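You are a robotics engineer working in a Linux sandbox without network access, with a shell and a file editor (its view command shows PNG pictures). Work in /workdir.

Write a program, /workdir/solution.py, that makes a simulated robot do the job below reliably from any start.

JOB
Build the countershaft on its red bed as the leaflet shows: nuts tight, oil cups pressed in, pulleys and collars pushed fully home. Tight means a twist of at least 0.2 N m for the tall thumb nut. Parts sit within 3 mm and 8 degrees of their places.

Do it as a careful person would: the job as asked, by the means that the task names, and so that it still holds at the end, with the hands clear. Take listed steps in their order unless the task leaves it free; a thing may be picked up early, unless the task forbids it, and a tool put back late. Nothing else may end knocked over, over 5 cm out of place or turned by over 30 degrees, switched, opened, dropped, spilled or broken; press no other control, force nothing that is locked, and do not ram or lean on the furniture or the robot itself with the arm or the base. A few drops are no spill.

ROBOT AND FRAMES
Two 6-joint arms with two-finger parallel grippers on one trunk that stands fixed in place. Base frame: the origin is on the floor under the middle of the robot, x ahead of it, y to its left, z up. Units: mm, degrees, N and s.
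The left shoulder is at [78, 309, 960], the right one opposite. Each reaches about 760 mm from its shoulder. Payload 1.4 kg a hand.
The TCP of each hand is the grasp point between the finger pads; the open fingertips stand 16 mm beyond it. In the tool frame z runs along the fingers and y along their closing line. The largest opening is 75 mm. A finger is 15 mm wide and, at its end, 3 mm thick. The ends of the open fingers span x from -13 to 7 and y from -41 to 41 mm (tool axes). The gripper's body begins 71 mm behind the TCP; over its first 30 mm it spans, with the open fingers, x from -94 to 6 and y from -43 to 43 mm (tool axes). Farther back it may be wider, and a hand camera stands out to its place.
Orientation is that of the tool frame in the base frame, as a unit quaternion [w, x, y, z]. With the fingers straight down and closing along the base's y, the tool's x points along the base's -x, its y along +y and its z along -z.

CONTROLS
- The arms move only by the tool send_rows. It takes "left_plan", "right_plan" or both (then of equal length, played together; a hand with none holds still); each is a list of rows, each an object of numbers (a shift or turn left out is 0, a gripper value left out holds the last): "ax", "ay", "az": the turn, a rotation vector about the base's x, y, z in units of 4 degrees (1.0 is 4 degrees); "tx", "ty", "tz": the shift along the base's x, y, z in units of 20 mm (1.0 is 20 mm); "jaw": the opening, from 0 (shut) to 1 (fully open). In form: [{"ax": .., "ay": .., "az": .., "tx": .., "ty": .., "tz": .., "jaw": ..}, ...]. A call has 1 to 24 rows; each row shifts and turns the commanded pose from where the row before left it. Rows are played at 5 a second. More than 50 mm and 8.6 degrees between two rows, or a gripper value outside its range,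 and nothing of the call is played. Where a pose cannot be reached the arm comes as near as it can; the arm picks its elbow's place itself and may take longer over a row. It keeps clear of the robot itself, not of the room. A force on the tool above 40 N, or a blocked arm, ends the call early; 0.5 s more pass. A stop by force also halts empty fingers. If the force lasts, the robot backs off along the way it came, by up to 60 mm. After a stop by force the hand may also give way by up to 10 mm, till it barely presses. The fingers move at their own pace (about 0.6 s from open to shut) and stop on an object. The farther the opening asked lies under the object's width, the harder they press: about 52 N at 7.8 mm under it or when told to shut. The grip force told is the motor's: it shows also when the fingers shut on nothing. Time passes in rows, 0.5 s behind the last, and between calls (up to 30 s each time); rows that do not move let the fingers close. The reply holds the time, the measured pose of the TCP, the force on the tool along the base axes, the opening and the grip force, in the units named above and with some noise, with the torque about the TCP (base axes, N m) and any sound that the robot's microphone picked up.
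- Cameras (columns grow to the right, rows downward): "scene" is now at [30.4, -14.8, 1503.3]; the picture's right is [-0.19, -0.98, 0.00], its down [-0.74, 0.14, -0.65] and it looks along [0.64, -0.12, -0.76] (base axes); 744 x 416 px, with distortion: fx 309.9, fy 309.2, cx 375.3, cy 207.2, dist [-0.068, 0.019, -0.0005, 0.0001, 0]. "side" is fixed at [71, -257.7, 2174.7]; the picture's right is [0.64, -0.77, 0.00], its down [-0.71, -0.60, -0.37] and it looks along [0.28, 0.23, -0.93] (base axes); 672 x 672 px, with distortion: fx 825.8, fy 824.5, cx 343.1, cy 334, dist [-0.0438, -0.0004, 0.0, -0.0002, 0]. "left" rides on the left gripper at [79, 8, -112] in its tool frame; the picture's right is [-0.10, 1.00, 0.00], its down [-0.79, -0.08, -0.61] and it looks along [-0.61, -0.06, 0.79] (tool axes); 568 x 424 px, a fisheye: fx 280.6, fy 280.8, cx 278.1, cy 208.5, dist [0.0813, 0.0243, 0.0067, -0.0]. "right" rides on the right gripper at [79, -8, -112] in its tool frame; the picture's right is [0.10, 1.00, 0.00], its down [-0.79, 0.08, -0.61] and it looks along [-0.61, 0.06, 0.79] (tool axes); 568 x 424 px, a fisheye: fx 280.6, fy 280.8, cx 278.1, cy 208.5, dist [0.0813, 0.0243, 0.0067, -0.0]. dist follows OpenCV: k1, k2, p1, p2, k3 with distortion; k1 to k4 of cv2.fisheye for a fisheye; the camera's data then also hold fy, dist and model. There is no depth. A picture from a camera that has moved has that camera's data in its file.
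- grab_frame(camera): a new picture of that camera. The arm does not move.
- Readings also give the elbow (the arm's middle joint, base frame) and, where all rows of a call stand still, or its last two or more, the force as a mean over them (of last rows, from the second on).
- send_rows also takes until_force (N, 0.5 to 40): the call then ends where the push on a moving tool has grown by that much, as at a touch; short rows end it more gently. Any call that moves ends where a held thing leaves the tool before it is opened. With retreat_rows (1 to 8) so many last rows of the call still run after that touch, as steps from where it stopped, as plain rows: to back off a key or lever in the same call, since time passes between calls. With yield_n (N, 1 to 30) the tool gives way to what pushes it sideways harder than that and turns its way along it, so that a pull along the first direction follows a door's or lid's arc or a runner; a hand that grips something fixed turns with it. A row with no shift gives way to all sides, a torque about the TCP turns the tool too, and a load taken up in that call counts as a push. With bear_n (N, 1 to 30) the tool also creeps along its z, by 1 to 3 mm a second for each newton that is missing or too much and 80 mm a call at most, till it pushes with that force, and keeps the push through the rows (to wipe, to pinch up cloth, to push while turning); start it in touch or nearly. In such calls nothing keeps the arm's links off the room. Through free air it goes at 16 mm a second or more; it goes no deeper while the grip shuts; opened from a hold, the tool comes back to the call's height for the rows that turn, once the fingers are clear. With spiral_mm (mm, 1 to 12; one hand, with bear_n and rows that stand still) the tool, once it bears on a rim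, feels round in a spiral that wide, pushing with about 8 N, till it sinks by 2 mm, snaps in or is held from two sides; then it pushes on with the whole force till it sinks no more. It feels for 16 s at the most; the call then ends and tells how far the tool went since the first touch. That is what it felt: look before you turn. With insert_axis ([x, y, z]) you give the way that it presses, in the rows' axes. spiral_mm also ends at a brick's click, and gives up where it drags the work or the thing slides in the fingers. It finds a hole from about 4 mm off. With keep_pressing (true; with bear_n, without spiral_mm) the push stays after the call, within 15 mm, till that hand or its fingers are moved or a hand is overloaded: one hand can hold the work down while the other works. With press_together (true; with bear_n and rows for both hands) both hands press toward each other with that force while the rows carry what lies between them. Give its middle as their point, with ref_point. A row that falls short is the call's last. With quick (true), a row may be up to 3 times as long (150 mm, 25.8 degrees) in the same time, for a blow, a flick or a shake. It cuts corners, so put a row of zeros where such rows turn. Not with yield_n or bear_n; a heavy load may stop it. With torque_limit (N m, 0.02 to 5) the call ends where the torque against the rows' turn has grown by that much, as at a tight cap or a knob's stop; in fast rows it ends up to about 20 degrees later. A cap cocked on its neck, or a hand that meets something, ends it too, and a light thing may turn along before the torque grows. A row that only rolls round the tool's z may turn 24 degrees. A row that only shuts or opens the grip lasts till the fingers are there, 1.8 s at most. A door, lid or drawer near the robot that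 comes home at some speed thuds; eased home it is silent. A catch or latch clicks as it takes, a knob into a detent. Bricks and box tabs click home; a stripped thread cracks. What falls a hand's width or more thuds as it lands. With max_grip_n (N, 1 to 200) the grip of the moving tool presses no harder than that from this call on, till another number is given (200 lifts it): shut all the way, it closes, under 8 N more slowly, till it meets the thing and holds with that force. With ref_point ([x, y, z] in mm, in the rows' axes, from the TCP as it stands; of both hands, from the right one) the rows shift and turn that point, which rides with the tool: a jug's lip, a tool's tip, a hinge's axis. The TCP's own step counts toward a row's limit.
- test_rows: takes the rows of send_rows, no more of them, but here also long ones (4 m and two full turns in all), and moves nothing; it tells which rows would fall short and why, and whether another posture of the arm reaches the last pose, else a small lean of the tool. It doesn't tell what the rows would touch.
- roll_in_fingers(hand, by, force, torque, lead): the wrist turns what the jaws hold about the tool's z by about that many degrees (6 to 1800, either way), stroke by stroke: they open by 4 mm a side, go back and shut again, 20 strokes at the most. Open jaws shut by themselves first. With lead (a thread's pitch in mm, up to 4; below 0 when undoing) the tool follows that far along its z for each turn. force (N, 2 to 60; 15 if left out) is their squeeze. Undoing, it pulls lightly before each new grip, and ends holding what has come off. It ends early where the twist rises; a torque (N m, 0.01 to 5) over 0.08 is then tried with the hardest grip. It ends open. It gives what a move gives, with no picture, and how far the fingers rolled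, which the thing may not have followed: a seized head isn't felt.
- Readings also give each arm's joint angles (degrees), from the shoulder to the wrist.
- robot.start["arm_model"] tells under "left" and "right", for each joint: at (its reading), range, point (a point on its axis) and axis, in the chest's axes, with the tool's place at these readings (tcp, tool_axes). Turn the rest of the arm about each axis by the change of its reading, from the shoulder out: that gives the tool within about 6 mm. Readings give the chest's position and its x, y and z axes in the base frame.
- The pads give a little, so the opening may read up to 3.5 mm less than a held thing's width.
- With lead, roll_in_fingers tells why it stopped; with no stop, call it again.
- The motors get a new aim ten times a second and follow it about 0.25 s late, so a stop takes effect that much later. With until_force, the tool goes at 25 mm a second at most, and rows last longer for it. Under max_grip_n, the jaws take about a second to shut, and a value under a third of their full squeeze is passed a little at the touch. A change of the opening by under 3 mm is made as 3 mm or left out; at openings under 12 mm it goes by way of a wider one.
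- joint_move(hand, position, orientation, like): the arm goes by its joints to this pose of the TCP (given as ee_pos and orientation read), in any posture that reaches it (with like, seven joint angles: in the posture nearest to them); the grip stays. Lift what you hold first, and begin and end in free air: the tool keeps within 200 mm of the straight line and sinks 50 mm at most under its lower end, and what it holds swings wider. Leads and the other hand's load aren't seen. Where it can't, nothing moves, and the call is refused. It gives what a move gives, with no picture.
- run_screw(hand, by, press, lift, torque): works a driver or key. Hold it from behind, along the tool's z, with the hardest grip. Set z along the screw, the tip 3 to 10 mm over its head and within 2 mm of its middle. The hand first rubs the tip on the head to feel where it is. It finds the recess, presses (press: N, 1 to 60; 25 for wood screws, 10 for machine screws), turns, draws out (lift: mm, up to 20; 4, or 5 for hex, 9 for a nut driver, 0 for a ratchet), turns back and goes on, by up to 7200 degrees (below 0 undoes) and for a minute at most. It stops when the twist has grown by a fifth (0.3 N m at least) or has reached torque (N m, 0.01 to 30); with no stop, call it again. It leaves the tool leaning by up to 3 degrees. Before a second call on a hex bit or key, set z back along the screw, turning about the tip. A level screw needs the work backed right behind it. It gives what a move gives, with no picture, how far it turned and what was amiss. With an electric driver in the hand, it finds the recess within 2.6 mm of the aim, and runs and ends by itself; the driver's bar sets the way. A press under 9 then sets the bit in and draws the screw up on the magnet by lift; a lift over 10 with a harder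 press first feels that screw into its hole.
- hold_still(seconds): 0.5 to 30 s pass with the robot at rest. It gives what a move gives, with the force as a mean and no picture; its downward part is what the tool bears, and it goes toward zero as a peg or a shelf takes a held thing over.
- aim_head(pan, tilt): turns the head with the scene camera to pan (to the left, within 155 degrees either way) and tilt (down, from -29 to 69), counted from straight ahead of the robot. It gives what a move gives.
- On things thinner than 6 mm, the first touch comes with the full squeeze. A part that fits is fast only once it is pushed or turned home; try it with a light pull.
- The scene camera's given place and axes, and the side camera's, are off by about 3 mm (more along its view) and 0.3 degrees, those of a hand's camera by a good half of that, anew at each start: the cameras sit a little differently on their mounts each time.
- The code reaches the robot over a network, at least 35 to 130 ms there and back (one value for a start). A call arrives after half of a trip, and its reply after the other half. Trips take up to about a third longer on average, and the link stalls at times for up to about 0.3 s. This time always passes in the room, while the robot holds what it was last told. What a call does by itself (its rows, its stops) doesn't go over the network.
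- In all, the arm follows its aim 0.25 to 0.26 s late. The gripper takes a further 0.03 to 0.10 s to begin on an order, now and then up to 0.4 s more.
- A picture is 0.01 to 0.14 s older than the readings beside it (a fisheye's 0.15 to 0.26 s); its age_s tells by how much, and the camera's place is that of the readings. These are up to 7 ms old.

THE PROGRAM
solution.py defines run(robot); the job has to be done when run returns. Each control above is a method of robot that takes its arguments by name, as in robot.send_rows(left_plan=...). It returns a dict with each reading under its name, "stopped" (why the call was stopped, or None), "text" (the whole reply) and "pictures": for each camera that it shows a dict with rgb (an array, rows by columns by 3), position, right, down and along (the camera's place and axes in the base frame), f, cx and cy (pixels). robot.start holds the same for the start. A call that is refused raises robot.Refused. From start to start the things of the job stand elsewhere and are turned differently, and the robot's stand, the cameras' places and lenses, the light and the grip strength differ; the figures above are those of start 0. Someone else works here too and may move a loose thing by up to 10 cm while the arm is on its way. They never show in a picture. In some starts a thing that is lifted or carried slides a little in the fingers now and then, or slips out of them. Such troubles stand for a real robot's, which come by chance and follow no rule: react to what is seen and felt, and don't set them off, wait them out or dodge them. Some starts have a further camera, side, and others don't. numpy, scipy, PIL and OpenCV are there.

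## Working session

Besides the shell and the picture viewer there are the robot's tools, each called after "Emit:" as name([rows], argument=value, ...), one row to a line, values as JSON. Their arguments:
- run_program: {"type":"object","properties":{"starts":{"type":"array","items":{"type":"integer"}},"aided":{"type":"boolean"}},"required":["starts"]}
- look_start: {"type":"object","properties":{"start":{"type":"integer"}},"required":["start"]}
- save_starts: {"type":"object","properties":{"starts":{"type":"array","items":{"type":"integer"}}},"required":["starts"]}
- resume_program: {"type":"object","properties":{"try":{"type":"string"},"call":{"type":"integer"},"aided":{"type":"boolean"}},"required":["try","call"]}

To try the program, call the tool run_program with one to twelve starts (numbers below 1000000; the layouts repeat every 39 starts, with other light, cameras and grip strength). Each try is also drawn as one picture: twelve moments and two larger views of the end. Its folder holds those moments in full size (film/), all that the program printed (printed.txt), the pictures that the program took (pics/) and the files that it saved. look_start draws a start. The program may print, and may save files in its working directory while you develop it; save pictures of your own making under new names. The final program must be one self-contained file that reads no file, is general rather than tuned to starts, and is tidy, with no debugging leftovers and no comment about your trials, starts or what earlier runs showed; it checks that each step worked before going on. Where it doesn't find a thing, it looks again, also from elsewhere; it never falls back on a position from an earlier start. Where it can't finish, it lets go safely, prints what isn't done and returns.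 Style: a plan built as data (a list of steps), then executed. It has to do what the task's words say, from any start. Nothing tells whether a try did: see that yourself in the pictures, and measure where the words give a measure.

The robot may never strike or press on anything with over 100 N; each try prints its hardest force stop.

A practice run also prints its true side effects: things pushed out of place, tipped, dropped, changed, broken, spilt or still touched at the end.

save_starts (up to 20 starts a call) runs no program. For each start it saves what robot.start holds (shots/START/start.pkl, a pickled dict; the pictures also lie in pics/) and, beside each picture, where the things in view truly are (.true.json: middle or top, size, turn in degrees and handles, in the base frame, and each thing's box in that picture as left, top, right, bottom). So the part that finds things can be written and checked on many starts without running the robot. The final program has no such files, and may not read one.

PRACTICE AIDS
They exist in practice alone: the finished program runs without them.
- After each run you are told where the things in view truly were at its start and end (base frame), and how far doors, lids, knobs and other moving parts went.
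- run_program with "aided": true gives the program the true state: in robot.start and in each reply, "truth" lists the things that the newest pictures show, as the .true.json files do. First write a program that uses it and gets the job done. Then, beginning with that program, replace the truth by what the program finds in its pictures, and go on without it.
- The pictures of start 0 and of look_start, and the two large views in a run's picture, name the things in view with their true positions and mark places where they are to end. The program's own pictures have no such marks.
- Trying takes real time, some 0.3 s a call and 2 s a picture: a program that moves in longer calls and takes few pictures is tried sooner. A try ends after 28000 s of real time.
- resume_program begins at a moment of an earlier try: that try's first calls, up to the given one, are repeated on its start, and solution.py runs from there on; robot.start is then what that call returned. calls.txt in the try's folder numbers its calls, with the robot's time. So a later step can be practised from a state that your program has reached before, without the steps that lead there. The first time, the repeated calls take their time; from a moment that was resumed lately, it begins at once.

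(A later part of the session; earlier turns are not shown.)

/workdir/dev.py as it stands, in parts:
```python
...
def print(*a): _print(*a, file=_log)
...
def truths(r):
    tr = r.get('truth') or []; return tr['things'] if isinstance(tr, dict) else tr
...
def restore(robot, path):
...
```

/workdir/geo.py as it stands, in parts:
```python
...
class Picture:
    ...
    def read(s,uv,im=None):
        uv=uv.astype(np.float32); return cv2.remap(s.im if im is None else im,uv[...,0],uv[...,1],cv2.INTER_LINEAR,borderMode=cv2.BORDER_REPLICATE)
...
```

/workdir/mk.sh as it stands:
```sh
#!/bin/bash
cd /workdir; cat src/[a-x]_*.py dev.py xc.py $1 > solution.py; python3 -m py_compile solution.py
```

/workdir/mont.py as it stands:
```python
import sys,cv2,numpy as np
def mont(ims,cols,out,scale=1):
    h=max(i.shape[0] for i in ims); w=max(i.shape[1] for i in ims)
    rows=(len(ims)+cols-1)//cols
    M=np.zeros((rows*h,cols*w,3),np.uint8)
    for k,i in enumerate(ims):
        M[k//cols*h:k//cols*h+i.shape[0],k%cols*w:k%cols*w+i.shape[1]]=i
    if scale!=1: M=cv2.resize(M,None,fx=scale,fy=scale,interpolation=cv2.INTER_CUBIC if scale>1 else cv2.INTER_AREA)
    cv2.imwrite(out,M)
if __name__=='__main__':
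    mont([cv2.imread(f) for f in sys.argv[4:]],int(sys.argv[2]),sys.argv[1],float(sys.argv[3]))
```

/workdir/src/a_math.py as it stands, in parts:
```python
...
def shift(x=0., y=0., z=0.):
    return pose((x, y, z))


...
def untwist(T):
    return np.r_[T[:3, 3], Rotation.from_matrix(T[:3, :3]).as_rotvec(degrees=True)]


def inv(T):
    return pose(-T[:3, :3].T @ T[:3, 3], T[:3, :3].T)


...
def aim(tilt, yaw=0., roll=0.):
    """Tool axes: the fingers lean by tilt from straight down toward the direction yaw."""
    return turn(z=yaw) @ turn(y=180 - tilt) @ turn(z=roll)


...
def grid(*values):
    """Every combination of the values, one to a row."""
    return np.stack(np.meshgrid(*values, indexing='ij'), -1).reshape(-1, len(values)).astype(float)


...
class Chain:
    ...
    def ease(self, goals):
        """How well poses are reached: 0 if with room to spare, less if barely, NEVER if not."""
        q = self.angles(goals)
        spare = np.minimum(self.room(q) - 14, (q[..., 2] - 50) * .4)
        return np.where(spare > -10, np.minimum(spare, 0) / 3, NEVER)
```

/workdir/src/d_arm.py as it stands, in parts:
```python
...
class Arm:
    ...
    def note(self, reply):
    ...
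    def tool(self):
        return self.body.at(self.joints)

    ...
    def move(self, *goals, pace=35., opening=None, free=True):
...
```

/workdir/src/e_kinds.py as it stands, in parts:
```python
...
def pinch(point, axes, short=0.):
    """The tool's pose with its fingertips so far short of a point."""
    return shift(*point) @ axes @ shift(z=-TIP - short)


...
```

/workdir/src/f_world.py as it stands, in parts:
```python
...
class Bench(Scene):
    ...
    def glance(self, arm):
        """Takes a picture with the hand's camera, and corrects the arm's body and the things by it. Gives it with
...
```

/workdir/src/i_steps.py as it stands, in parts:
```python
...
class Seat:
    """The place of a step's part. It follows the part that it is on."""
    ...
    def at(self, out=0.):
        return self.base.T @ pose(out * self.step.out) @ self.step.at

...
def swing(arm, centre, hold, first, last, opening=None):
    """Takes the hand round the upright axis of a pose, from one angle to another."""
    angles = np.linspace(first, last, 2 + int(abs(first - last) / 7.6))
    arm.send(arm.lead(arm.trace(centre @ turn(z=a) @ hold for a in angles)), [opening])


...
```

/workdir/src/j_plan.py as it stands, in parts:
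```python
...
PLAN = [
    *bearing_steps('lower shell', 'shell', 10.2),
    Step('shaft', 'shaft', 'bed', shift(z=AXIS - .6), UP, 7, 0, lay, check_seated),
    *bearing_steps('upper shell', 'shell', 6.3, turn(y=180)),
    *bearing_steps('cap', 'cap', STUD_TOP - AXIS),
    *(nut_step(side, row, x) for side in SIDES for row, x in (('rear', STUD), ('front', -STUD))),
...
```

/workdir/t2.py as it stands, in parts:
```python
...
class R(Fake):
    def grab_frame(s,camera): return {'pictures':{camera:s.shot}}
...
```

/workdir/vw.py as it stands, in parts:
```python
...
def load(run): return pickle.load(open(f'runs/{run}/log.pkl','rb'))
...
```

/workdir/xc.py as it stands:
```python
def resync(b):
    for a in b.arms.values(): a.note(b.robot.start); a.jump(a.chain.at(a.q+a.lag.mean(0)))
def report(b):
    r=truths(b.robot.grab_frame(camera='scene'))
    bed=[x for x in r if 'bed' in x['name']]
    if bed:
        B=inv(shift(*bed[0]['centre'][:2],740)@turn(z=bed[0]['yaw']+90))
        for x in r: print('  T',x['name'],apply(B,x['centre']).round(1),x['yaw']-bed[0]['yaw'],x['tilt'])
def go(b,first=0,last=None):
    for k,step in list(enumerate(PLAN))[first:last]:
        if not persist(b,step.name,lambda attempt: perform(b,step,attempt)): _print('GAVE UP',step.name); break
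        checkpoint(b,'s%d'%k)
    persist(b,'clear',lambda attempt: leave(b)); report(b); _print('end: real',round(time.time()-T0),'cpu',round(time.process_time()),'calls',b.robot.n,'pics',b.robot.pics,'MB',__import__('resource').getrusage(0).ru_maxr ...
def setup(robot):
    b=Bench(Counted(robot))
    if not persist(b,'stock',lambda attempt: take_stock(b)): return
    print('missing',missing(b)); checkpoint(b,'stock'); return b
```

```bash
cd /workdir; cat src/b_shapes.py; cat ed.py off.py ctx.sh pk.sh
```

```text
# ---------------------------------------------------------------- shapes of the parts

def arc(r, start, end, count, centre=(0, 0)):
    a = np.radians(np.linspace(start, end, count))
    return np.c_[r * np.cos(a), r * np.sin(a)] + centre


def circle(r, centre=(0, 0)):
    return arc(r * 1.0015, 0, 360, 41, centre)[:-1]


class Slab:
    """An outline with holes, drawn out along y or z. Shading counts by `matt` for its edges."""

    def __init__(self, axis, low, high, outline, holes=(), top=None, rims=(True, True), matt=1.):
        self.order = [0, 1, 2] if axis == 'z' else [0, 2, 1]
        self.low, self.high, self.rims, self.matt = low, high, rims, matt
        self.loops, corners, inner = [], [], []
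        for k, lower in enumerate([outline, *holes]):
            lower = np.asarray(lower, float)
            upper = lower if top is None or k else top
            after = np.roll(lower, -1, 0)
            if ((lower[:, 0] * after[:, 1] - lower[:, 1] * after[:, 0]).sum() > 0) != (k == 0):
                lower, upper = lower[::-1], upper[::-1]
            self.loops.append(lower)
            corners.append(np.c_[np.vstack([lower, upper]), np.repeat([low, high], len(lower))][:, self.order])
            mid = (lower + upper) / 2 if high - low > 2.5 else min(lower, upper, key=lambda a: np.ptp(a[:, 0]))
            out = unit(np.roll(mid, -1, 0) - mid)[:, ::-1] * [1, -1]
            both = out + np.roll(out, 1, 0)
            inner.append(mid - .15 * both / np.maximum((both * out).sum(1), .3)[:, None])
        self.corners = np.vstack(corners)
        self.starts = np.vstack(inner)
        self.sides = np.vstack([np.roll(loop, -1, 0) - loop for loop in inner])
        self.box = np.r_[self.starts.min(0), low + .12], np.r_[self.starts.max(0), high - .12]

    def faces(self, T):
        """The corners of those outer faces that are not upright at the pose T."""
        lower, upper = apply(T, self.corners[:2 * len(self.loops[0])]).reshape(2, -1, 3)
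        lean = abs(T[2, self.order.index(2)])
        sides = np.stack([lower, upper, np.roll(upper, -1, 0), np.roll(lower, -1, 0)], 1)
        return [lower, upper] * int(lean > .2) + list(sides) * int(lean < .98)

    def hides(self, eye, points):
        eye = eye[self.order]
        rays = points[:, self.order] - eye
        rays[np.abs(rays) < 1e-9] = 1e-9
        a, b = (self.box[0] - eye) / rays, (self.box[1] - eye) / rays
        enter, leave = np.maximum(np.minimum(a, b), 0), np.minimum(np.maximum(a, b), 1)
        hidden = enter.max(1) < leave.min(1)
        if hidden.any():
            ray, w, side = rays[hidden], self.starts - eye[:2], self.sides
            cross = ray[:, :1] * side[:, 1] - ray[:, 1:2] * side[:, 0] + 1e-12
            t = (w[:, 0] * side[:, 1] - w[:, 1] * side[:, 0]) / cross
            u = (w[:, 0] * ray[:, 1:2] - w[:, 1] * ray[:, :1]) / cross
            hit = (u >= 0) & (u < 1) & (t > enter[hidden, 2:])
            hidden[hidden] = (hit & (t < leave[hidden, 2:])).any(1) | (hit.sum(1) % 2 == 1)
        return hidden


class Shape:
    """A solid made of slabs, with the edges that a camera would see."""

    def __init__(self, slabs):
        self.slabs = slabs
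        self.corners = np.vstack([s.corners for s in slabs])
        self.matt = np.concatenate([np.full(len(s.corners), s.matt) for s in slabs])
        sharp, smooth, first = [], [], 0
        for slab in slabs:
            for k, loop in enumerate(slab.loops):
                n = len(loop)
                here = first + np.arange(n)
                after, before = np.roll(here, -1), np.roll(here, 1)
                along = unit(np.roll(loop, -1, 0) - loop)
                soft = (along * np.roll(along, 1, 0)).sum(1) > .95
                for end, level in enumerate((slab.low, slab.high)):
                    goes_on = k and any(len(s.loops) > 1 and (s.high, s.low)[end] == level for s in slabs)
                    if slab.rims[end] and not goes_on:
                        sharp += zip(here + end * n, after + end * n)
                sharp += zip(here[~soft], here[~soft] + n)
                if k == 0:
                    smooth += zip(here[soft], here[soft] + n, before[soft], after[soft])
                first += 2 * n
        once = {tuple(np.round((self.corners[a] + self.corners[b]) * 10)): (a, b) for a, b in sharp}
        self.sharp = np.array(list(once.values()))
        self.smooth = np.array(smooth, int).reshape(-1, 4)
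        self.centre = (self.corners.min(0) + self.corners.max(0)) / 2
        self.radius = norm(self.corners - self.centre).max()

    def edges(self, eye):
        a, b, before, after = (self.corners[self.smooth[:, k]] for k in range(4))
        across = np.cross(b - a, eye - a)
        grazed = ((before - a) * across).sum(1) * ((after - a) * across).sum(1) > 0
        return np.vstack([self.sharp, self.smooth[grazed, :2]])

    def hides(self, eye, points):
        rays = points - eye
        t = np.clip(rays @ (self.centre - eye) / (rays * rays).sum(1), 0, 1)
        near = norm(eye + t[:, None] * rays - self.centre) < self.radius
        if near.any():
            near[near] = np.any([slab.hides(eye, points[near]) for slab in self.slabs], 0)
        return near

    def field(self):
        """The corner of a grid of 1 mm round the solid, and the distance to the solid in each cell."""
        low = np.floor(self.corners.min(0)) - 16
        empty = np.ones(np.ptp(self.corners, axis=0).astype(int) + 34, bool)
        for slab in self.slabs:
            cells, corner = empty.transpose(slab.order), low[slab.order]
            cut = np.zeros(cells.shape[1::-1], np.uint8)
            cv2.fillPoly(cut, [np.round(loop - corner[:2]).astype(np.int32) for loop in slab.loops], 1)
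            cells[cut.T > 0, round(slab.low - corner[2]):round(slab.high - corner[2]) + 1] = False
        return low, ndimage.distance_transform_edt(empty).astype(np.float32)

    def distance(self, points):
        low, cells = self.field
        index = np.clip(points - low + .5, 0, np.array(cells.shape) - 1).astype(int)
        return cells[index[..., 0], index[..., 1], index[..., 2]]


def block(x0, x1, y0, y1, top):
    return Slab('z', 0, top, [(x0, y0), (x1, y0), (x1, y1), (x0, y1)])


def lathe(axis, profile, bore=None, centre=(0, 0), **looks):
    holes = [circle(bore, centre)] if bore else []
    return [Slab(axis, h0, h1, circle(r0, centre), holes, circle(r1, centre), **looks)
            for (h0, r0), (h1, r1) in zip(profile, profile[1:]) if h1 > h0]


def wheel(half_profile, bore=None, **looks):
    return lathe('y', [(-h, r) for h, r in half_profile[::-1]] + half_profile, bore, **looks)


BENCH, BENCH_EDGE = 740., 365.
PEDESTAL, AXIS, STUD, STUD_TOP = 55., 66., 30., 92.
EAR, CAP_TOP, NUT_TOP, CUP_TOP = 12., 26., 29.1, 31.
SHOULDER, SHAFT_END = 73.4, 124.


def bed_slabs():
    side = np.vstack([[(-45.9, 15.5), (45.9, 15.5), (41.25, 65.9)], arc(14.2, 0, -180, 17, (0, 65.9)), [(-41.25, 65.9)]])
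    slabs = [block(-54.4, 54.4, -84.7, 84.7, 15.5)]
    for y in (-PEDESTAL, PEDESTAL):
        slabs.append(Slab('y', y - 13.95, y + 13.95, side))
        for x in (-STUD, STUD):
            slabs += lathe('z', [(AXIS, 3.7), (91.2, 3.7)], centre=(x, y), rims=(True, False), matt=.12)
            slabs += lathe('z', [(91.2, 3), (91.9, 3)], centre=(x, y), rims=(False, True))
    return slabs


def cap_slabs():
    right = [(41, 0), (41, EAR), (20.5, EAR), (13.25, 25.9)]
    side = np.vstack([right, [(-x, z) for x, z in right[::-1]], arc(14.4, 180, 0, 17)])
    holes = [(-STUD, EAR, 4.4), (STUD, EAR, 4.4), (0, 25.9, 3.15)]
    return [Slab('y', -13.95, 13.95, side)] + [
        Slab('z', z - .01, z, circle(r, (x, 0)), rims=(False, True)) for x, z, r in holes]


def shell_slabs():
    def half(outer, inner):
        return np.vstack([arc(outer, 0, -180, 19), arc(inner, -180, 0, 19)])
    return [Slab('y', -17.4, -14.55, half(17.5, 10.2), rims=(True, False)),
            Slab('y', -14.55, 14.55, half(13.9, 10.2), rims=(False, False), matt=.5),
            Slab('y', 14.55, 17.4, half(17.5, 10.2), rims=(False, True))] + [
        Slab('y', y - .005, y + .005, half(17.5, 13.9), rims=(True, False)) for y in (-14.55, 14.55)]


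SHAPES = {kind: Shape(slabs) for kind, slabs in {
    'bed': bed_slabs(),
    'cap': cap_slabs(),
    'shell': shell_slabs(),
    'shaft': wheel([(36.35, 12), (36.35, 9.85), (73.3, 9.85), (73.3, 7.85), (123, 7.85)], matt=.15),
    'nut': lathe('z', [(0, 7.2), (17.1, 7.2), (17.1, 12.3), (NUT_TOP, 12.3)], 4.3),
    'oil cup': lathe('z', [(0, 3), (6.7, 3), (6.7, 5), (12.5, 5), (12.5, 7.95), (26.8, 8.05)], rims=(True, False), matt=.5)
    + lathe('z', [(26.8, 8.5), (29.6, 8.5)], rims=(False, False), matt=.5)
    + lathe('z', [(29.6, 8.5), (30.6, 7.6)], rims=(False, True), matt=.5),
    'spacer': wheel([(4.7, 12.95)], 8.1),
    'collar': wheel([(6, 15.2)], 8.2),
    'vee pulley': wheel([(3.15, 19.25), (6.45, 28.75), (9.75, 28.75)], 8.3),
    'flanged pulley': wheel([(12.2, 21.7), (12.2, 26.65), (14.7, 26.65)], 10),
    'blocks': [block(6 * a, 14 * a, -10, 10, 11) for a in (-1, 1)],
    'peg': lathe('z', [(0, 3.5), (8, 3.5)]),
    'socket': lathe('z', [(0, 8), (8, 8)]),
    'chocks': [block(-15, 15, -9, 9, 4)],
    'tray': [block(-139.65, 139.65, -104.55, 104.55, 11.5)],
    'rest': [block(-29.6, 29.6, -99.55, 99.55, 11.4)] + [
        block(4.6 * a, 15.8 * a, 50.3 * b, 62.9 * b, 26.6) for a in (-1, 1) for b in (-1, 1)],
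}.items()}
def sub(f,a,b):
    f='/workdir/src/'+f; import glob; f,=glob.glob(f+'*')
    s=open(f).read(); assert s.count(a)==1,(f,a,s.count(a)); open(f,'w').write(s.replace(a,b))
def redo(f,start,end,new):
    f='/workdir/src/'+f; import glob; f,=glob.glob(f+'*')
    s=open(f).read(); assert s.count(start)==1,(start,s.count(start)); i=s.index(start); j=s.index(end,i+1) if end else len(s); open(f,'w').write(s[:i]+new+s[j:])
from lib import *
class Fake:
    def __init__(s,n): s.start=start(n); s.n=0
def truth_of(n):
    d=json.load(open(f'/workdir/shots/{n}/pics/000_scene.true.json')); return d['things'] if isinstance(d,dict) else d
BEDS=np.load('/workdir/beds.npy')
TRAYL=[]
for y, s in ((212, 1), (-152, -1)):
    TRAYL += [('lower shell', 465, y, 773.9), ('upper shell', 530, y, 752), ('cap', 615, y, 752), ('nut', 465, y + 68 * s, 752), ('nut', 530, y + 68 * s, 752), ('oil cup', 615, y + 68 * s, 754)]
TRAYL += [('spacer', 464.5, 348, 765.2), ('vee pulley', 550.6, 348, 781), ('collar', 635.5, 348, 766.4), ('flanged pulley', 499.2, -288, 778.8), ('collar', 600.3, -288, 766.4)]
def pic(run,n):
    d=lk(run,n); p=Picture(d['shot'],281); p.T=rigid(d['after']@d['mount']); p.free[277:]=False; p.match=d['match']
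    z, front, thickness, back = FINGER.T
    sections = [np.array([np.c_[x, side * (d['opening'] / 2 + t), z] for x in (front, back) for t in (0 * z, thickness)]) for side in (-1, 1)]
    fingers = p.cover([apply(inv(d['mount']), s[:, k:k + 2].reshape(-1, 3)) for s in sections for k in range(len(z) - 1)])
    return p.without(ndimage.maximum_filter(fingers, 7)),p,d
class FR:
    def __init__(s): s.start=None; s.Refused=Exception
def ck(path):
    src=open('/workdir/dev.py').read(); g=dict(globals()); exec(src[src.index('class Counted'):src.index('def overlay')]+src[src.index('def restore'):],g)
    return g['restore'](FR(),path)
#!/bin/bash
# ctx.sh run call [lines]
grep -B${3:-14} "CHECKPOINT t$2 " /workdir/runs/$1/log.txt | grep -v "^    cand\|furniture\|^    fit\|CHECKPOINT" | sed 's/ \+/ /g' | cut -c1-150; echo
#!/bin/bash
# pk.sh run call : pecks of the attempt that ended in that trouble
awk -v c="CHECKPOINT $2 " '/^==/{b=""} {b=b $0 "\n"} index($0,c){printf "%s", b; exit}' /workdir/runs/$1/log.txt | sed 's/ \+/ /g' | egrep "^==|air|peck|held|slid|^[a-z]" | awk '/^ held/{h=$0; next} /^ air/{printf "%s", substr($0,1,index($0,"]")); next} {print $0 (/peck/? "  |" substr(h,6,5) substr(h,index(h,"true")+8) :"")}' | sed 's/part \[[^]]*\]//; s/\([0-9]\.[0-9]\)[0-9]/\1/g' | cut -c1-200; echo
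```

```bash
cd /workdir; grep -n "" runs/037_start1/log.txt | sed -n '/== left rear nut/,/CHECKPOINT t302/p' | sed 's/ \+/ /g' | cut -c1-170 | head -70; sed -n '275,304p' runs/037_start1/calls.txt | cut -c1-200
```

```text
201:== left rear nut left score -6.1 [468.08 284.22 766.05] z [ 0.7 -0.07 -0.71] [ 0.7 -0.11 -0.71] stop None c 222 t 339.7
202: look 62 c225 l m0.74 d [-0.3 0.1 -0.2 0. -0.1 0.3] p 1.0
203: found 0.76 [-0.1 -0.1 0. 0. 0. -0.2] 0.76 [-0.1 -0.1 0. 0. 0. -0.2]
204: look 63 c227 l m0.70 d [ 0. 0.3 0.3 -0. 0. -0. ] p 0.4
205: take nut True [-0.1 1.1 0.7 -0. -0.1 0. ] c 231
206: look 64 c233 l m0.68 d [ 0.3 0.2 -0.1 -0.1 0.1 -0.1] p -1.0
207: opening 23.5 49.9 off [-0.1 0.4 -0.9 -0. -0.2 -0.1]
208: held 0.64 [ 0.1 0. 0.1 0.2 0.1 -0. ] true-est [-0.3 0.1 0.7] 1
209: look 65 c235 l m0.72 d [-0.5 -0.4 0.3 0. 0. 0.1] p -1.0
210: grip 0.63 0.58 [ 0.9 -0.2 -0.1 0. -0.1 0. ]
211: held 0.63 [-0.2 -0.1 0. 0.2 0.4 0. ] true-est [ 0.5 -0.4 -0.5] 1
212: look 66 c238 l m0.73 d [-1.2 -0.1 -0.7 0.1 0.1 -0.1] p 1.0
213: grip 0.65 0.64 [ 0.8 0. -0.1 0. -0.1 -0. ]
214: held 0.65 [ 0. 0. 0. 0. -0. -0.] true-est [-0.3 -0.4 -0.3] 1
215: air 4.2 [-0.06 0.71 -0. ] [0. 0. 0.]
216: look 67 c242 l m0.72 d [ 0.3 0.1 -0.7 0.1 0.1 0. ] p 1.0
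217: held 0.65 [-0. -0.1 -0. 0. 0. 0. ] true-est [-0.2 -0.2 0. ] 0
218: peck 0 -6.6 [0.24 0.08 0. ] part [ 0.24 0.08 7.38 0.14 -0.03 0.26]
219: sweep left 53.0 6.0 -84.0
220: look 68 c247 l m0.74 d [-0.2 -0.5 -0.1 -0.1 -0.1 -0.2] p 1.0
221: gauge nut 0.71 0.71 [-0.13 0.13 7.12 0.07 0.71 -0.05]
222: look 69 c261 l m0.72 d [ 1.4 0.5 -3.7 0.1 0.4 -0.7] p 1.0
223: gauge nut 0.68 0.68 [-0.16 -0.12 5.42 -0.05 0.1 -0.05]
224: look 70 c274 l m0.73 d [ 0. 0.7 2.1 -0.1 -0.2 0.4] p 0.8
225: gauge nut 0.66 0.66 [-0.17 -0.01 3.6 0.04 -0.02 0.02]
226: fit False 0.48 [ 1.2 -1.6 2.1 0.1 0.6 -0.3]
227: look 71 c287 l m0.72 d [ 0.5 -1.2 3. -0.2 -0.2 -0. ] p 1.0
228: gauge nut 0.62 0.62 [-0.22 -0.06 1.75 -0.08 -0.5 -0.03]
229: look 72 c296 l m0.73 d [ 0.5 -1. -0.9 -0.1 -0.1 -0.5] p 1.0
230: gauge nut 0.64 0.65 [-0.32 0.36 0.27 0.88 1.46 -0.06]
231: twist [-0.01, -0.05, 0.0] 49.9
232: twist [0.08, 0.1, 0.05] 50.8
233: twist [0.03, 0.1, 0.04] 50.5
234: twist [0.02, -0.02, 0.02] 49.7
235: fit False 0.29 [ 2. -0.1 -1.4 0.5 0.2 -0.5]
236: fit True 0.28 [ 13.9 1.1 -16.7 4.3 7.4 -0.7]
237: look 73 c302 l m0.00 d [0. 0. 0. 0. 0. 0.] p -1.0
238:left rear nut: the bench does not look as it did
239:CHECKPOINT t302 call 302 clock 539.0 real 917
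275 464.8 s send_rows
276 468.0 s send_rows
277 471.2 s send_rows
278 474.6 s send_rows
279 478.0 s send_rows
280 481.4 s send_rows
281 484.8 s send_rows
282 488.2 s send_rows
283 491.6 s send_rows
284 494.9 s send_rows
285 498.2 s send_rows
286 501.6 s send_rows
287 501.6 s grab_frame
288 506.1 s send_rows
289 509.3 s send_rows
290 512.5 s send_rows
291 515.9 s send_rows
292 519.4 s send_rows
293 522.7 s send_rows
294 526.1 s send_rows
295 529.3 s send_rows
296 529.4 s grab_frame
297 531.3 s send_rows
298 532.9 s send_rows
299 534.2 s send_rows
300 535.8 s send_rows
301 539.0 s send_rows
302 539.1 s grab_frame
303 542.2 s send_rows
304 544.0 s send_rows
```

```bash
cd /workdir; cat src/c_vision.py; cat lib.py
```

```text
# ---------------------------------------------------------------- fitting shapes to pictures

MATERIALS = {  # against the bench's top, in logarithms: red over green, green over blue, brightness; their spreads
    'green': ((.03, -.02, .03), (.07, .06, .35)),
    'wood': ((.39, .08, .05), (.05, .05, .35)),
    'red': ((.95, -.03, -.35), (.18, .08, .45)),
    'bronze': ((.62, .37, -.04), (.1, .13, .4)),
    'brass': ((.5, .64, -.2), (.09, .18, .35)),
    'black': ((.28, -.13, -.8), (.07, .08, .35)),
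    'steel': ((.26, -.1, .15), (.06, .08, .35)),
}


class Thing:
    """Something with a shape and a pose. `match` tells how well its edges agreed when it was refined."""

    def __init__(self, kind, T, slack=0, holder=None):
        self.kind, self.shape, self.T, self.holder = kind, SHAPES[kind], T, holder
        self.match, self.snapped = 0., False
        self.loosen(slack)

    def loosen(self, slack, frame=None):
        """Lets fits shift and turn the thing by about so much, along the axes of a frame or of the base."""
        self.T, self.slack = rigid(self.T), np.zeros(6) + slack
        self.pivot = rigid(inv(self.T) @ (pose(self.middle) if frame is None else frame))

    def after(self, change):
        """A copy that is shifted and turned along those axes."""
        other = copy.copy(self)
        other.T = self.T @ self.pivot @ twist(change) @ inv(self.pivot)
        return other

    @property
    def middle(self):
        return apply(self.T, self.shape.centre)


class Picture:
    GAMMA = 2.2

    def __init__(self, shot, rows=None):
        self.rgb = shot['rgb'][:rows].astype(np.float32)
        self.T = rigid(pose(shot['position'], np.c_[shot['right'], shot['down'], shot['along']]))
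        self.focal = np.array([shot['f'], shot.get('fy', shot['f'])])
        self.middle = np.array([shot['cx'], shot['cy']])
        self.dist = np.r_[shot.get('dist', []), np.zeros(5)][:5]
        self.fisheye = shot.get('model') == 'fisheye'
        self.light = cv2.GaussianBlur(128 * (self.rgb / 128) ** self.GAMMA, (0, 0), .6)
        self.free = np.zeros(self.rgb.shape[:2], bool)
        self.free[4:-4, 4:-4] = True
        self.maps, self.match = {}, 0.

    def project(self, points):
        k = self.dist
        if self.fisheye:
            r = norm(points[:, :2]) + 1e-9
            angle = np.minimum(np.arctan2(r, points[:, 2]), 1.4)
            flat = points[:, :2] * (angle * np.polyval([k[3], k[2], k[1], k[0], 1], angle ** 2) / r)[:, None]
        else:
            x, y = (points[:, :2] / np.maximum(points[:, 2:], 1)).T
            q = np.minimum(x * x + y * y, 3)
            gain = np.polyval([k[4], k[1], k[0], 1], q)
            flat = np.c_[x * gain + 2 * k[2] * x * y + k[3] * (q + 2 * x * x),
                         y * gain + 2 * k[3] * x * y + k[2] * (q + 2 * y * y)]
        return flat * self.focal + self.middle

    def cells(self, pixels):
        """Rows and columns of the nearest pixels."""
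        return tuple(np.clip(pixels[..., k] + .5, 0, self.free.shape[1 - k] - 1).astype(int) for k in (1, 0))

    def spots(self, points):
        return self.cells(self.project(apply(inv(self.T), points)))

    def solid(self, thing):
        return thing.shape, inv(self.T) @ thing.T

    def cover(self, clouds):
        """Marks the pixels within the hull of each cloud of points."""
        marks = np.zeros(self.free.shape, np.uint8)
        for points in clouds:
            if points[:, 2].min() > 5:
                cv2.fillConvexPoly(marks, cv2.convexHull(np.round(self.project(points)).astype(np.int32)), 1)
        return marks > 0

    def silhouette(self, things):
        return self.cover([apply(M, slab.corners) for shape, M in map(self.solid, things) for slab in shape.slabs])

    def bench(self):
        """Marks the pixels that have the work area behind them."""
        tiles = grid(range(370, 790, 35), range(-470, 560, 35), [BENCH])[:, None] + grid((0, 35), (0, 35), [0])
        return self.cover(apply(inv(self.T), tiles))

    def without(self, marks):
        other = copy.copy(self)
        other.free = self.free & ~marks
        return other

    def stuff(self, material):
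        """For each pixel, how likely it shows a material."""
        if material not in self.maps:
            looks = np.log(cv2.GaussianBlur(self.rgb, (0, 0), .8) + 8) @ [[1, 0, 1 / 3], [-1, 1, 1 / 3], [0, -1, 1 / 3]]
            top = self.spots(grid(range(400, 800, 6), range(-450, 500, 6), [BENCH]))
            top = looks[top][self.free[top]]
            looks -= np.median(top[top[:, 0] <= np.percentile(top[:, 0], 20)], 0)
            odds = {name: (1 + (((looks - mean) / spread) ** 2).sum(2) / 6) ** -4.5 / np.prod(spread)
                    for name, (mean, spread) in MATERIALS.items()}
            total = sum(odds.values()) + 1
            self.maps.update({name: (o / total).astype(np.float32) for name, o in odds.items()})
        return self.maps[material]

    def edges(self, blur):
        """For eight directions, how clearly the colour steps that way."""
        if blur not in self.maps:
            gx, gy = (cv2.Sobel(self.light, cv2.CV_32F, k, 1 - k) / 8 for k in (1, 0))
            maps = np.array([((gx * np.cos(a) + gy * np.sin(a)) ** 2).sum(2) for a in np.arange(8) * np.pi / 8], np.float32)
            self.maps[blur] = np.array([cv2.GaussianBlur(m, (0, 0), blur) for m in (maps - maps.mean(0)) / (maps.mean(0) + 30)])
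        return self.maps[blur]

    def across(self, points, tangents):
        """Pixels of edge points, the edge's normal there, and pixels for a mm of shift."""
        pixels = self.project(points)
        rate = np.stack([self.project(points + .01 * e) - pixels for e in np.eye(3)], 2) / .01
        return pixels, unit(np.einsum('nij,nj->ni', rate, tangents))[:, ::-1] * [-1, 1], rate

    def scan(self, points, tangents, frame, changes, blur):
        """How well edge points lie on the picture's edges after each small shift and turn of a frame they ride on."""
        pixels, normals, rate = self.across(points, tangents)
        way = np.round(np.arctan2(normals[:, 1], normals[:, 0]) * 8 / np.pi).astype(int) % 8
        rates, scores = leverage(points, rate, frame).astype(np.float32), []
        for part in np.array_split(changes, 1 + len(changes) // 1000):
            cells = self.cells(pixels + np.tensordot(part.astype(np.float32), rates, (1, 2)))
            scores.append((self.edges(blur)[(way, *cells)] * self.free[cells]).sum(1))
        return np.concatenate(scores) / (len(points) + 10)

    def steps(self, pixels, normals, reach, matt):
        """The strongest steps of colour along each normal: their offsets and strengths."""
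        offsets = np.arange(-np.ceil(reach) - 1, np.ceil(reach) + 1.01, .5)
        line = pixels[:, None] + offsets[:, None] * normals[:, None]
        profile = sum(cv2.remap(self.light, (line + s * normals[:, None, ::-1] * [-1, 1]).astype(np.float32), None,
                                cv2.INTER_LINEAR, borderMode=cv2.BORDER_REPLICATE) for s in (-1.2, 0, 1.2)) / 3
        slope, level = profile[:, 2:] - profile[:, :-2], norm(profile).mean(1)[:, None] + 10
        step = np.hypot(norm(np.cross(slope, profile[:, 1:-1])) * 2 / level, norm(slope) * matt[:, None])
        step *= (200 / level) ** (1 - 1 / self.GAMMA)
        a, b, c = step[:, :-2], step[:, 1:-1], step[:, 2:]
        peak = np.where((b > a) & (b >= c), b, 0) ** 2
        at = offsets[2:-2] + .25 * np.clip((a - c) / np.minimum(a - 2 * b + c, -1e-6), -1, 1)
        best = np.argsort(-peak, 1)[:, :4]
        return np.take_along_axis(at, best, 1), np.take_along_axis(peak / (peak + 64), best, 1)

    def outline(self, shape, M, blockers=(), spacing=3.):
        """Points, tangents and mattness on the visible edges of a shape whose pose in the camera is M."""
        edges, corners = shape.edges(inv(M)[:3, 3]), apply(M, shape.corners)
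        ends = self.project(corners)[edges]
        lengths = norm(ends[:, 1] - ends[:, 0]) * (corners[edges, 2].max(1) > 5) + 1e-9
        total = np.cumsum(lengths)
        at = np.arange(spacing / 2, total[-1], spacing)
        k = np.searchsorted(total, at)
        a, b = edges[k].T
        tangents = corners[b] - corners[a]
        points = corners[b] - tangents * ((total[k] - at) / lengths[k])[:, None]
        matt = np.where(np.abs(a - b) > 1, shape.matt[a], np.maximum(shape.matt[a], .5))
        clear = self.free[self.cells(self.project(points))] & (points[:, 2] > 10)
        for other, N in [(shape, M), *blockers]:
            if clear.any():
                clear[clear] = ~other.hides(inv(N)[:3, 3], apply(inv(N), points[clear]))
        return points[clear], unit(tangents[clear]), matt[clear]


def leverage(points, rate, frame):
    """Pixels for each shift and turn of a frame that the points ride on."""
    arms = (points - frame[:3, 3])[:, None]
    return np.concatenate([rate @ frame[:3, :3], np.radians(np.cross(arms, rate)) @ frame[:3, :3]], 2)


def snap(rates, offsets, strengths, width, stiffness, drift):
    """The change that draws samples onto nearby steps of colour, against a prior, and how each matches."""
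    change = np.zeros(rates.shape[1])
    for _ in range(6):
        miss = offsets - (rates @ change)[:, None]
        pull = strengths * np.exp(-.5 * (miss / width) ** 2)
        weight = pull.sum(1) + .15
        normal = (rates.T * (1 - .15 / weight)) @ rates + np.diag(stiffness)
        change += np.linalg.solve(normal, rates.T @ ((pull * miss).sum(1) / weight) - stiffness * (change + drift))
    return change, pull.max(1)


def fit(picture, things, blockers, slack, widths=(3, 2, 1.3, .9, .7)):
    """Moves the camera and the things, each within its slack, till the edges agree; tells how well they do."""
    stiffness = 1 / np.maximum(np.concatenate([slack] + [t.slack for t in things]), 1e-3) ** 2
    drift = np.zeros(len(stiffness))
    for stage, width in enumerate(widths):
        solids = [picture.solid(t) for t in things]
        if stage % 2 == 0:
            drawn = solids
            outlines = [picture.outline(*s, [*solids[:k], *solids[k + 1:], *blockers]) for k, s in enumerate(solids)]
            owner = np.repeat(np.arange(len(things)), [len(o[0]) for o in outlines])
            if not len(owner):
                return 0.
        points = np.vstack([apply(M @ inv(N), o[0]) for (_, M), (_, N), o in zip(solids, drawn, outlines)])
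        pixels, normals, rate = picture.across(points, np.vstack([o[1] for o in outlines]))
        rate, rates = normals[:, None] @ rate, np.zeros((len(owner), len(things) + 1, 6))
        rates[:, 0] = -leverage(points, rate, np.eye(4))[:, 0]
        for k, thing in enumerate(things):
            rates[owner == k, k + 1] = leverage(points[owner == k], rate[owner == k], solids[k][1] @ thing.pivot)[:, 0]
        steps = picture.steps(pixels, normals, 2.5 * width, np.concatenate([o[2] for o in outlines]))
        change, match = snap(rates.reshape(len(owner), -1), *steps, width, stiffness, drift)
        drift += change
        picture.T = picture.T @ twist(change[:6])
        for k, thing in enumerate(things):
            thing.T = thing.after(change[6 * k + 6:6 * k + 12]).T
    return match.sum() / (len(match) + 5)


def refine(thing, views, widths=(2, 1.3, .9, .7)):
    """A copy of a thing, moved within its slack till its edges agree with pictures, each with what blocks it there."""
    thing, drift = copy.copy(thing), np.zeros(6)
    for width in widths:
        samples = []
        for picture, blockers in views:
            shape, M = picture.solid(thing)
            points, tangents, matt = picture.outline(shape, M, blockers)
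            if len(points):
                pixels, normals, rate = picture.across(points, tangents)
                samples.append((leverage(points, normals[:, None] @ rate, M @ thing.pivot)[:, 0],
                                *picture.steps(pixels, normals, 2.5 * width, matt)))
        if not samples:
            thing.match = 0.
            break
        change, match = snap(*map(np.concatenate, zip(*samples)), width, 1 / np.maximum(thing.slack, 1e-3) ** 2, drift)
        thing, drift = thing.after(change), drift + change
        thing.match = match.sum() / (len(match) + 5)
    return thing


def seek(picture, guesses, changes, blockers, count=3, blur=1.3):
    """Tries each guess after each of the changes, and gives the best few, refined, the best first."""
    tries = []
    for guess in guesses:
        shape, M = picture.solid(guess)
        scores = picture.scan(*picture.outline(shape, M, blockers, 4)[:2], M @ guess.pivot, changes, blur)
        tries.append((scores.max(), guess.after(changes[scores.argmax()])))
    best = [refine(thing, [(picture, blockers)]) for _, thing in sorted(tries, key=lambda t: -t[0])[:count]]
    return sorted(best, key=lambda t: -t.match)


def register(picture, things):
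    """Brings a camera pose that is far off near enough for fitting."""
    points, tangents, _ = map(np.concatenate, zip(*(picture.outline(*picture.solid(t), spacing=8) for t in things)))
    frozen, start, results = [Thing(t.kind, t.T) for t in things], picture.T, []
    changes = grid([0], [0], (-12, 0, 12), np.arange(-9, 9.1, .5), np.arange(-9, 9.1, .5), (-6, -3, 0, 3, 6))
    scores = picture.scan(points, tangents, np.eye(4), changes, 2)
    for _ in range(3):
        best = changes[scores.argmax()]
        scores[norm((changes - best)[:, 3:5]) < 1.6] = -1
        picture.T = start @ inv(twist(best))
        results.append((fit(picture, frozen, [], (15, 15, 15, 4, 4, 4), (5, 4, 3, 2)), picture.T))
    picture.T = max(results, key=lambda r: r[0])[1]
import glob,pickle,json,sys
exec(''.join(open(f).read() for f in sorted(glob.glob('/workdir/src/[a-x]_*.py'))))
from mont import mont
np.set_printoptions(precision=2,suppress=True,linewidth=200)
def start(s): return pickle.load(open(f'/workdir/shots/{s}/start.pkl','rb'))
def toolpose(rd,h):
    o=rd[h+'_orientation']; return pose(rd[h+'_ee_pos'],Rotation.from_quat(list(o[1:])+[o[0]]).as_matrix())
def lk(run,n):
    d=pickle.load(open(f'/workdir/runs/{run}/l{n}.pkl','rb')); d['shot']['rgb']=cv2.imdecode(d['shot']['rgb'],1); return d
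```

```bash
cd /workdir; cat > x20.py <<'E'
def run(robot):
    b=restore(robot,'/workdir/runs/037_start1/t302.ck')
    d=pickle.load(open('/workdir/runs/037_start1/l72.pkl','rb'))
    arm,other=b.arms['left'],b.arms['right']
    for a in (arm,other): a.note(b.robot.start)
    arm.order=d['order']; arm.sent=arm.chain.at(arm.order)
    seat=Seat(b,PLAN[7]); hold=pinch((3,0,19.5),aim(53)); out=.27
    point=seat.at(10)[:3,3]
    best=None
    for t,a in grid(range(40,71,5),range(60,131,10)):
        T=shift(*point)@aim(t,a)@shift(.3*190-79,0,112-.95*190-10)
        if other.body.ease(T)>-3 and (best is None or t+a/2>best[0]): best=(t+a/2,T,t,a)
    print(best); T=best[1]
    other.move(shift(z=60)@T@shift(z=-30),opening=75); other.move(T)
    def shot(name):
        for h in ('left','right'):
            r=b.robot.grab_frame(camera=h); cv2.imwrite(f'{name}_{h}.png',r['pictures'][h]['rgb'][...,::-1])
        tr=truths(r)
        print(name,'rel',untwist(inv(seat.at())@arm.tool@inv(hold)),'lag',arm.order-arm.q,arm.reply['left_torque'],arm.reply['left_force'],arm.opening,[(x['name'],x['centre'],x['yaw']) for x in tr if 'bed' in x['name']])
    shot('a0')
    for a,c in itertools.pairwise(np.linspace(6,-84,5)):
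        swing(arm,seat.at(out),hold,a,c,0); b.glance(arm); shot('s%d'%c)
    for a,c in itertools.pairwise(np.linspace(-84,6,7)):
        swing(arm,seat.at(out),hold,a,c,36); b.glance(arm); shot('r%d'%c)
E
./mk.sh x20.py
```

```text
(no output)
```

Emit:
resume_program(try="037_start1", call=296, aided=true)

```text
start 1: the program crashed; ended at 534 s after 1 calls; force stops 0; side effects: none; picture: runs/038_start1/film.png
truly, at the start (base frame, mm): countershaft bed middle [637.0, 26.0, 786.0], turned -69.0 degrees; bearing shell middle [465.0, 212.0, 765.0], turned -90.0 degrees; bearing shell middle [530.0, 212.0, 761.0], turned -90.0 degrees; bearing cap middle [615.0, 212.0, 765.0], turned -90.0 degrees; bearing shell middle [465.0, -152.0, 765.0], turned -90.0 degrees; bearing shell middle [530.0, -152.0, 761.0], turned -90.0 degrees; bearing cap middle [615.0, -152.0, 765.0], turned -90.0 degrees; stepped countershaft middle [488.0, 32.0, 774.0], turned -97.0 degrees; brass spacer ring middle [465.0, 348.0, 765.0], turned -90.0 degrees; vee pulley middle [551.0, 348.0, 781.0], turned -90.0 degrees; black stop collar middle [636.0, 348.0, 767.0], turned -90.0 degrees; flanged belt pulley middle [499.0, -288.0, 779.0], turned -90.0 degrees; black stop collar middle [600.0, -288.0, 767.0], turned -90.0 degrees; tall thumb nut middle [465.0, 280.0, 766.0], turned -90.0 degrees; tall thumb nut middle [530.0, 280.0, 766.0], turned -90.0 degrees; oil cup middle [615.0, 280.0, 769.0], turned -90.0 degrees
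truly, at the end (base frame, mm): countershaft bed middle [637.0, 26.0, 786.0], turned -69.0 degrees; bearing shell middle [618.0, 77.0, 797.0], turned -69.0 degrees; bearing shell middle [616.0, 76.0, 814.0], turned -69.0 degrees; bearing cap middle [617.0, 76.0, 819.0], turned -69.0 degrees; bearing shell middle [658.0, -25.0, 797.0], turned -69.0 degrees; bearing shell middle [656.0, -26.0, 814.0], turned -69.0 degrees; bearing cap middle [657.0, -25.0, 819.0], turned -69.0 degrees; stepped countershaft middle [637.0, 26.0, 805.0], turned -69.0 degrees; brass spacer ring middle [465.0, 348.0, 765.0], turned -90.0 degrees; vee pulley middle [551.0, 348.0, 781.0], turned -90.0 degrees; black stop collar middle [635.0, 348.0, 767.0], turned -90.0 degrees; flanged belt pulley middle [499.0, -288.0, 779.0], turned -90.0 degrees; black stop collar middle [600.0, -288.0, 767.0], turned -90.0 degrees; tall thumb nut middle [645.0, 88.0, 833.0], turned 44.0 degrees; tall thumb nut middle [530.0, 280.0, 766.0], turned -90.0 degrees; oil cup middle [615.0, 280.0, 769.0], turned -90.0 degrees
Traceback (most recent call last):
  File "solution.py", line 2008, in run
    other.move(shift(z=60)@T@shift(z=-30),opening=75); other.move(T)
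    ~~~~~~~~~~^^^^^^^^^^^^^^^^^^^^^^^^^^^^^^^^^^^^^^^
  File "solution.py", line 836, in move
    raise Trouble(f'something is in the way of the {self.hand} arm')
<run_path>.Trouble: something is in the way of the right arm
```

```bash
cd /workdir; cat runs/038_start1/log.txt; ls runs/038_start1 runs/038_start1/film
```

```text
(np.float64(110.0), array([[ -0.06,  -0.98,   0.16, 636.55],
       [ -0.34,   0.17,   0.93,  27.18],
       [ -0.94,   0.  ,  -0.34, 875.52],
       [  0.  ,   0.  ,   0.  ,   1.  ]]), np.float64(70.0), np.float64(80.0))
   ! send_rows ['right hand out of reach, approached as far as the arm can: row 21 (row 21: the arm would meet the other arm; short by 8.0 mm and 2.0 degrees)']
runs/038_start1:
calls.txt
film
film.png
log.txt
pics
printed.txt
solution.py

runs/038_start1/film:
00_0s.png
01_27s.png
02_75s.png
03_93s.png
04_121s.png
05_153s.png
06_191s.png
07_240s.png
08_298s.png
09_350s.png
10_441s.png
11_534s.png
```

View /workdir/runs/038_start1/film.png

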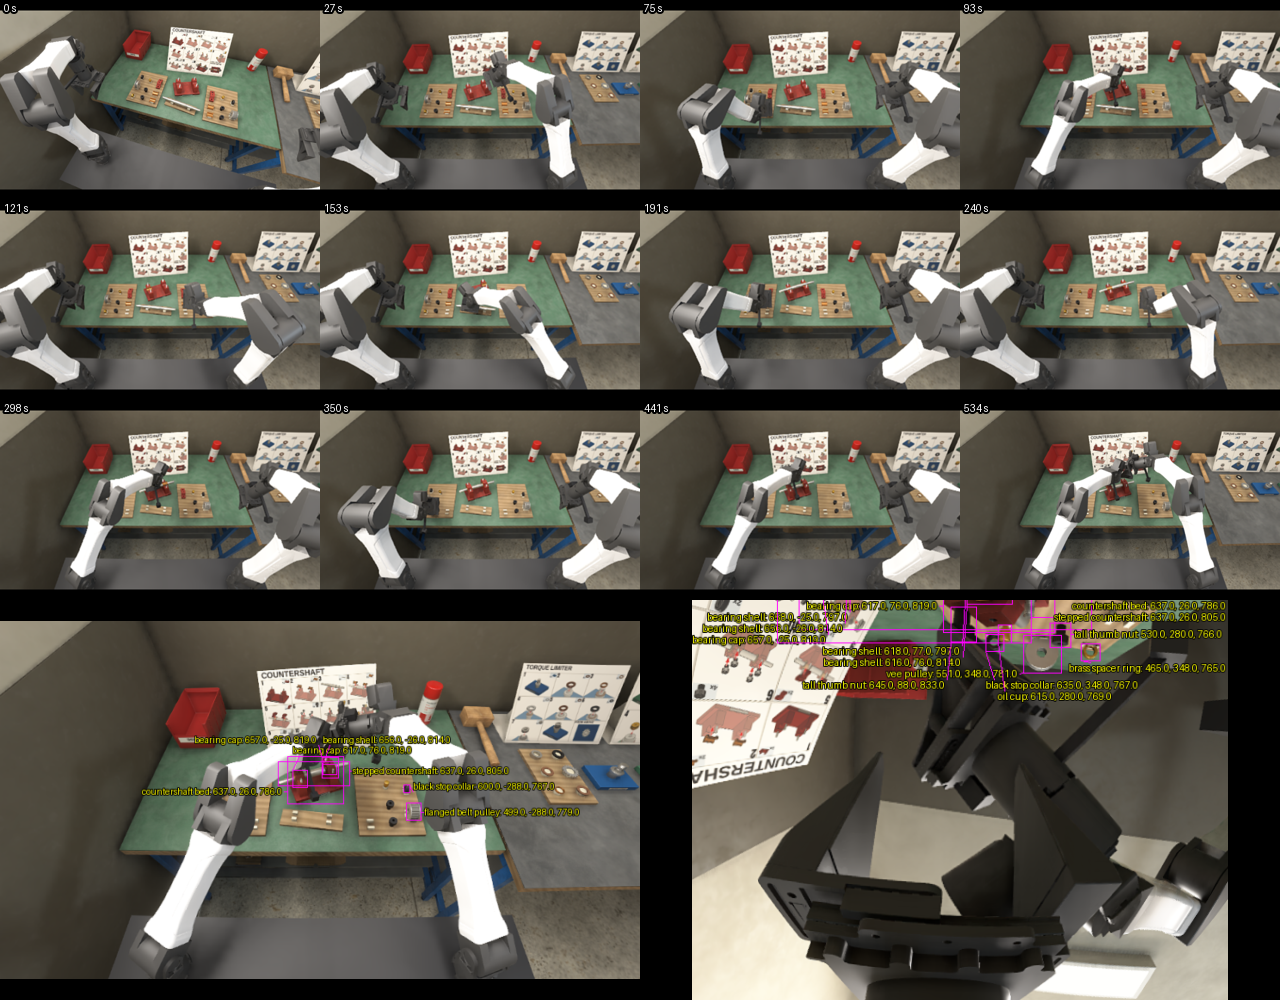

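```bash
cd /workdir; python3 - <<'E'
s=open('x20.py').read()
s=s.replace("shift(.3*190-79,0,112-.95*190-10)","shift(.45*240-79,0,112-.95*240-10)").replace("other.move(shift(z=60)@T@shift(z=-30),opening=75); other.move(T)","other.move(shift(z=30)@T@shift(z=-50),opening=75,free=False); other.move(T,free=False)")
open('x20.py','w').write(s)
E
./mk.sh x20.py
```

```text
(no output)
```

Emit:
resume_program(try="037_start1", call=296, aided=true)

```text
start 1: the program ran to its end; ended at 555 s after 44 calls; force stops 0; side effects: none; picture: runs/039_start1/film.png
truly, at the start (base frame, mm): countershaft bed middle [637.0, 26.0, 786.0], turned -69.0 degrees; bearing shell middle [465.0, 212.0, 765.0], turned -90.0 degrees; bearing shell middle [530.0, 212.0, 761.0], turned -90.0 degrees; bearing cap middle [615.0, 212.0, 765.0], turned -90.0 degrees; bearing shell middle [465.0, -152.0, 765.0], turned -90.0 degrees; bearing shell middle [530.0, -152.0, 761.0], turned -90.0 degrees; bearing cap middle [615.0, -152.0, 765.0], turned -90.0 degrees; stepped countershaft middle [488.0, 32.0, 774.0], turned -97.0 degrees; brass spacer ring middle [465.0, 348.0, 765.0], turned -90.0 degrees; vee pulley middle [551.0, 348.0, 781.0], turned -90.0 degrees; black stop collar middle [636.0, 348.0, 767.0], turned -90.0 degrees; flanged belt pulley middle [499.0, -288.0, 779.0], turned -90.0 degrees; black stop collar middle [600.0, -288.0, 767.0], turned -90.0 degrees; tall thumb nut middle [465.0, 280.0, 766.0], turned -90.0 degrees; tall thumb nut middle [530.0, 280.0, 766.0], turned -90.0 degrees; oil cup middle [615.0, 280.0, 769.0], turned -90.0 degrees
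truly, at the end (base frame, mm): countershaft bed middle [637.0, 26.0, 786.0], turned -69.0 degrees; bearing shell middle [618.0, 77.0, 797.0], turned -69.0 degrees; bearing shell middle [616.0, 76.0, 814.0], turned -69.0 degrees; bearing cap middle [617.0, 76.0, 819.0], turned -69.0 degrees; bearing shell middle [658.0, -25.0, 797.0], turned -69.0 degrees; bearing shell middle [656.0, -26.0, 814.0], turned -69.0 degrees; bearing cap middle [657.0, -25.0, 819.0], turned -69.0 degrees; stepped countershaft middle [637.0, 26.0, 805.0], turned -69.0 degrees; brass spacer ring middle [465.0, 348.0, 765.0], turned -90.0 degrees; vee pulley middle [551.0, 348.0, 781.0], turned -90.0 degrees; black stop collar middle [635.0, 348.0, 767.0], turned -90.0 degrees; flanged belt pulley middle [499.0, -288.0, 779.0], turned -90.0 degrees; black stop collar middle [600.0, -288.0, 767.0], turned -90.0 degrees; tall thumb nut middle [645.0, 88.0, 833.0], turned -47.0 degrees; tall thumb nut middle [530.0, 280.0, 766.0], turned -90.0 degrees; oil cup middle [615.0, 280.0, 769.0], turned -90.0 degrees
```

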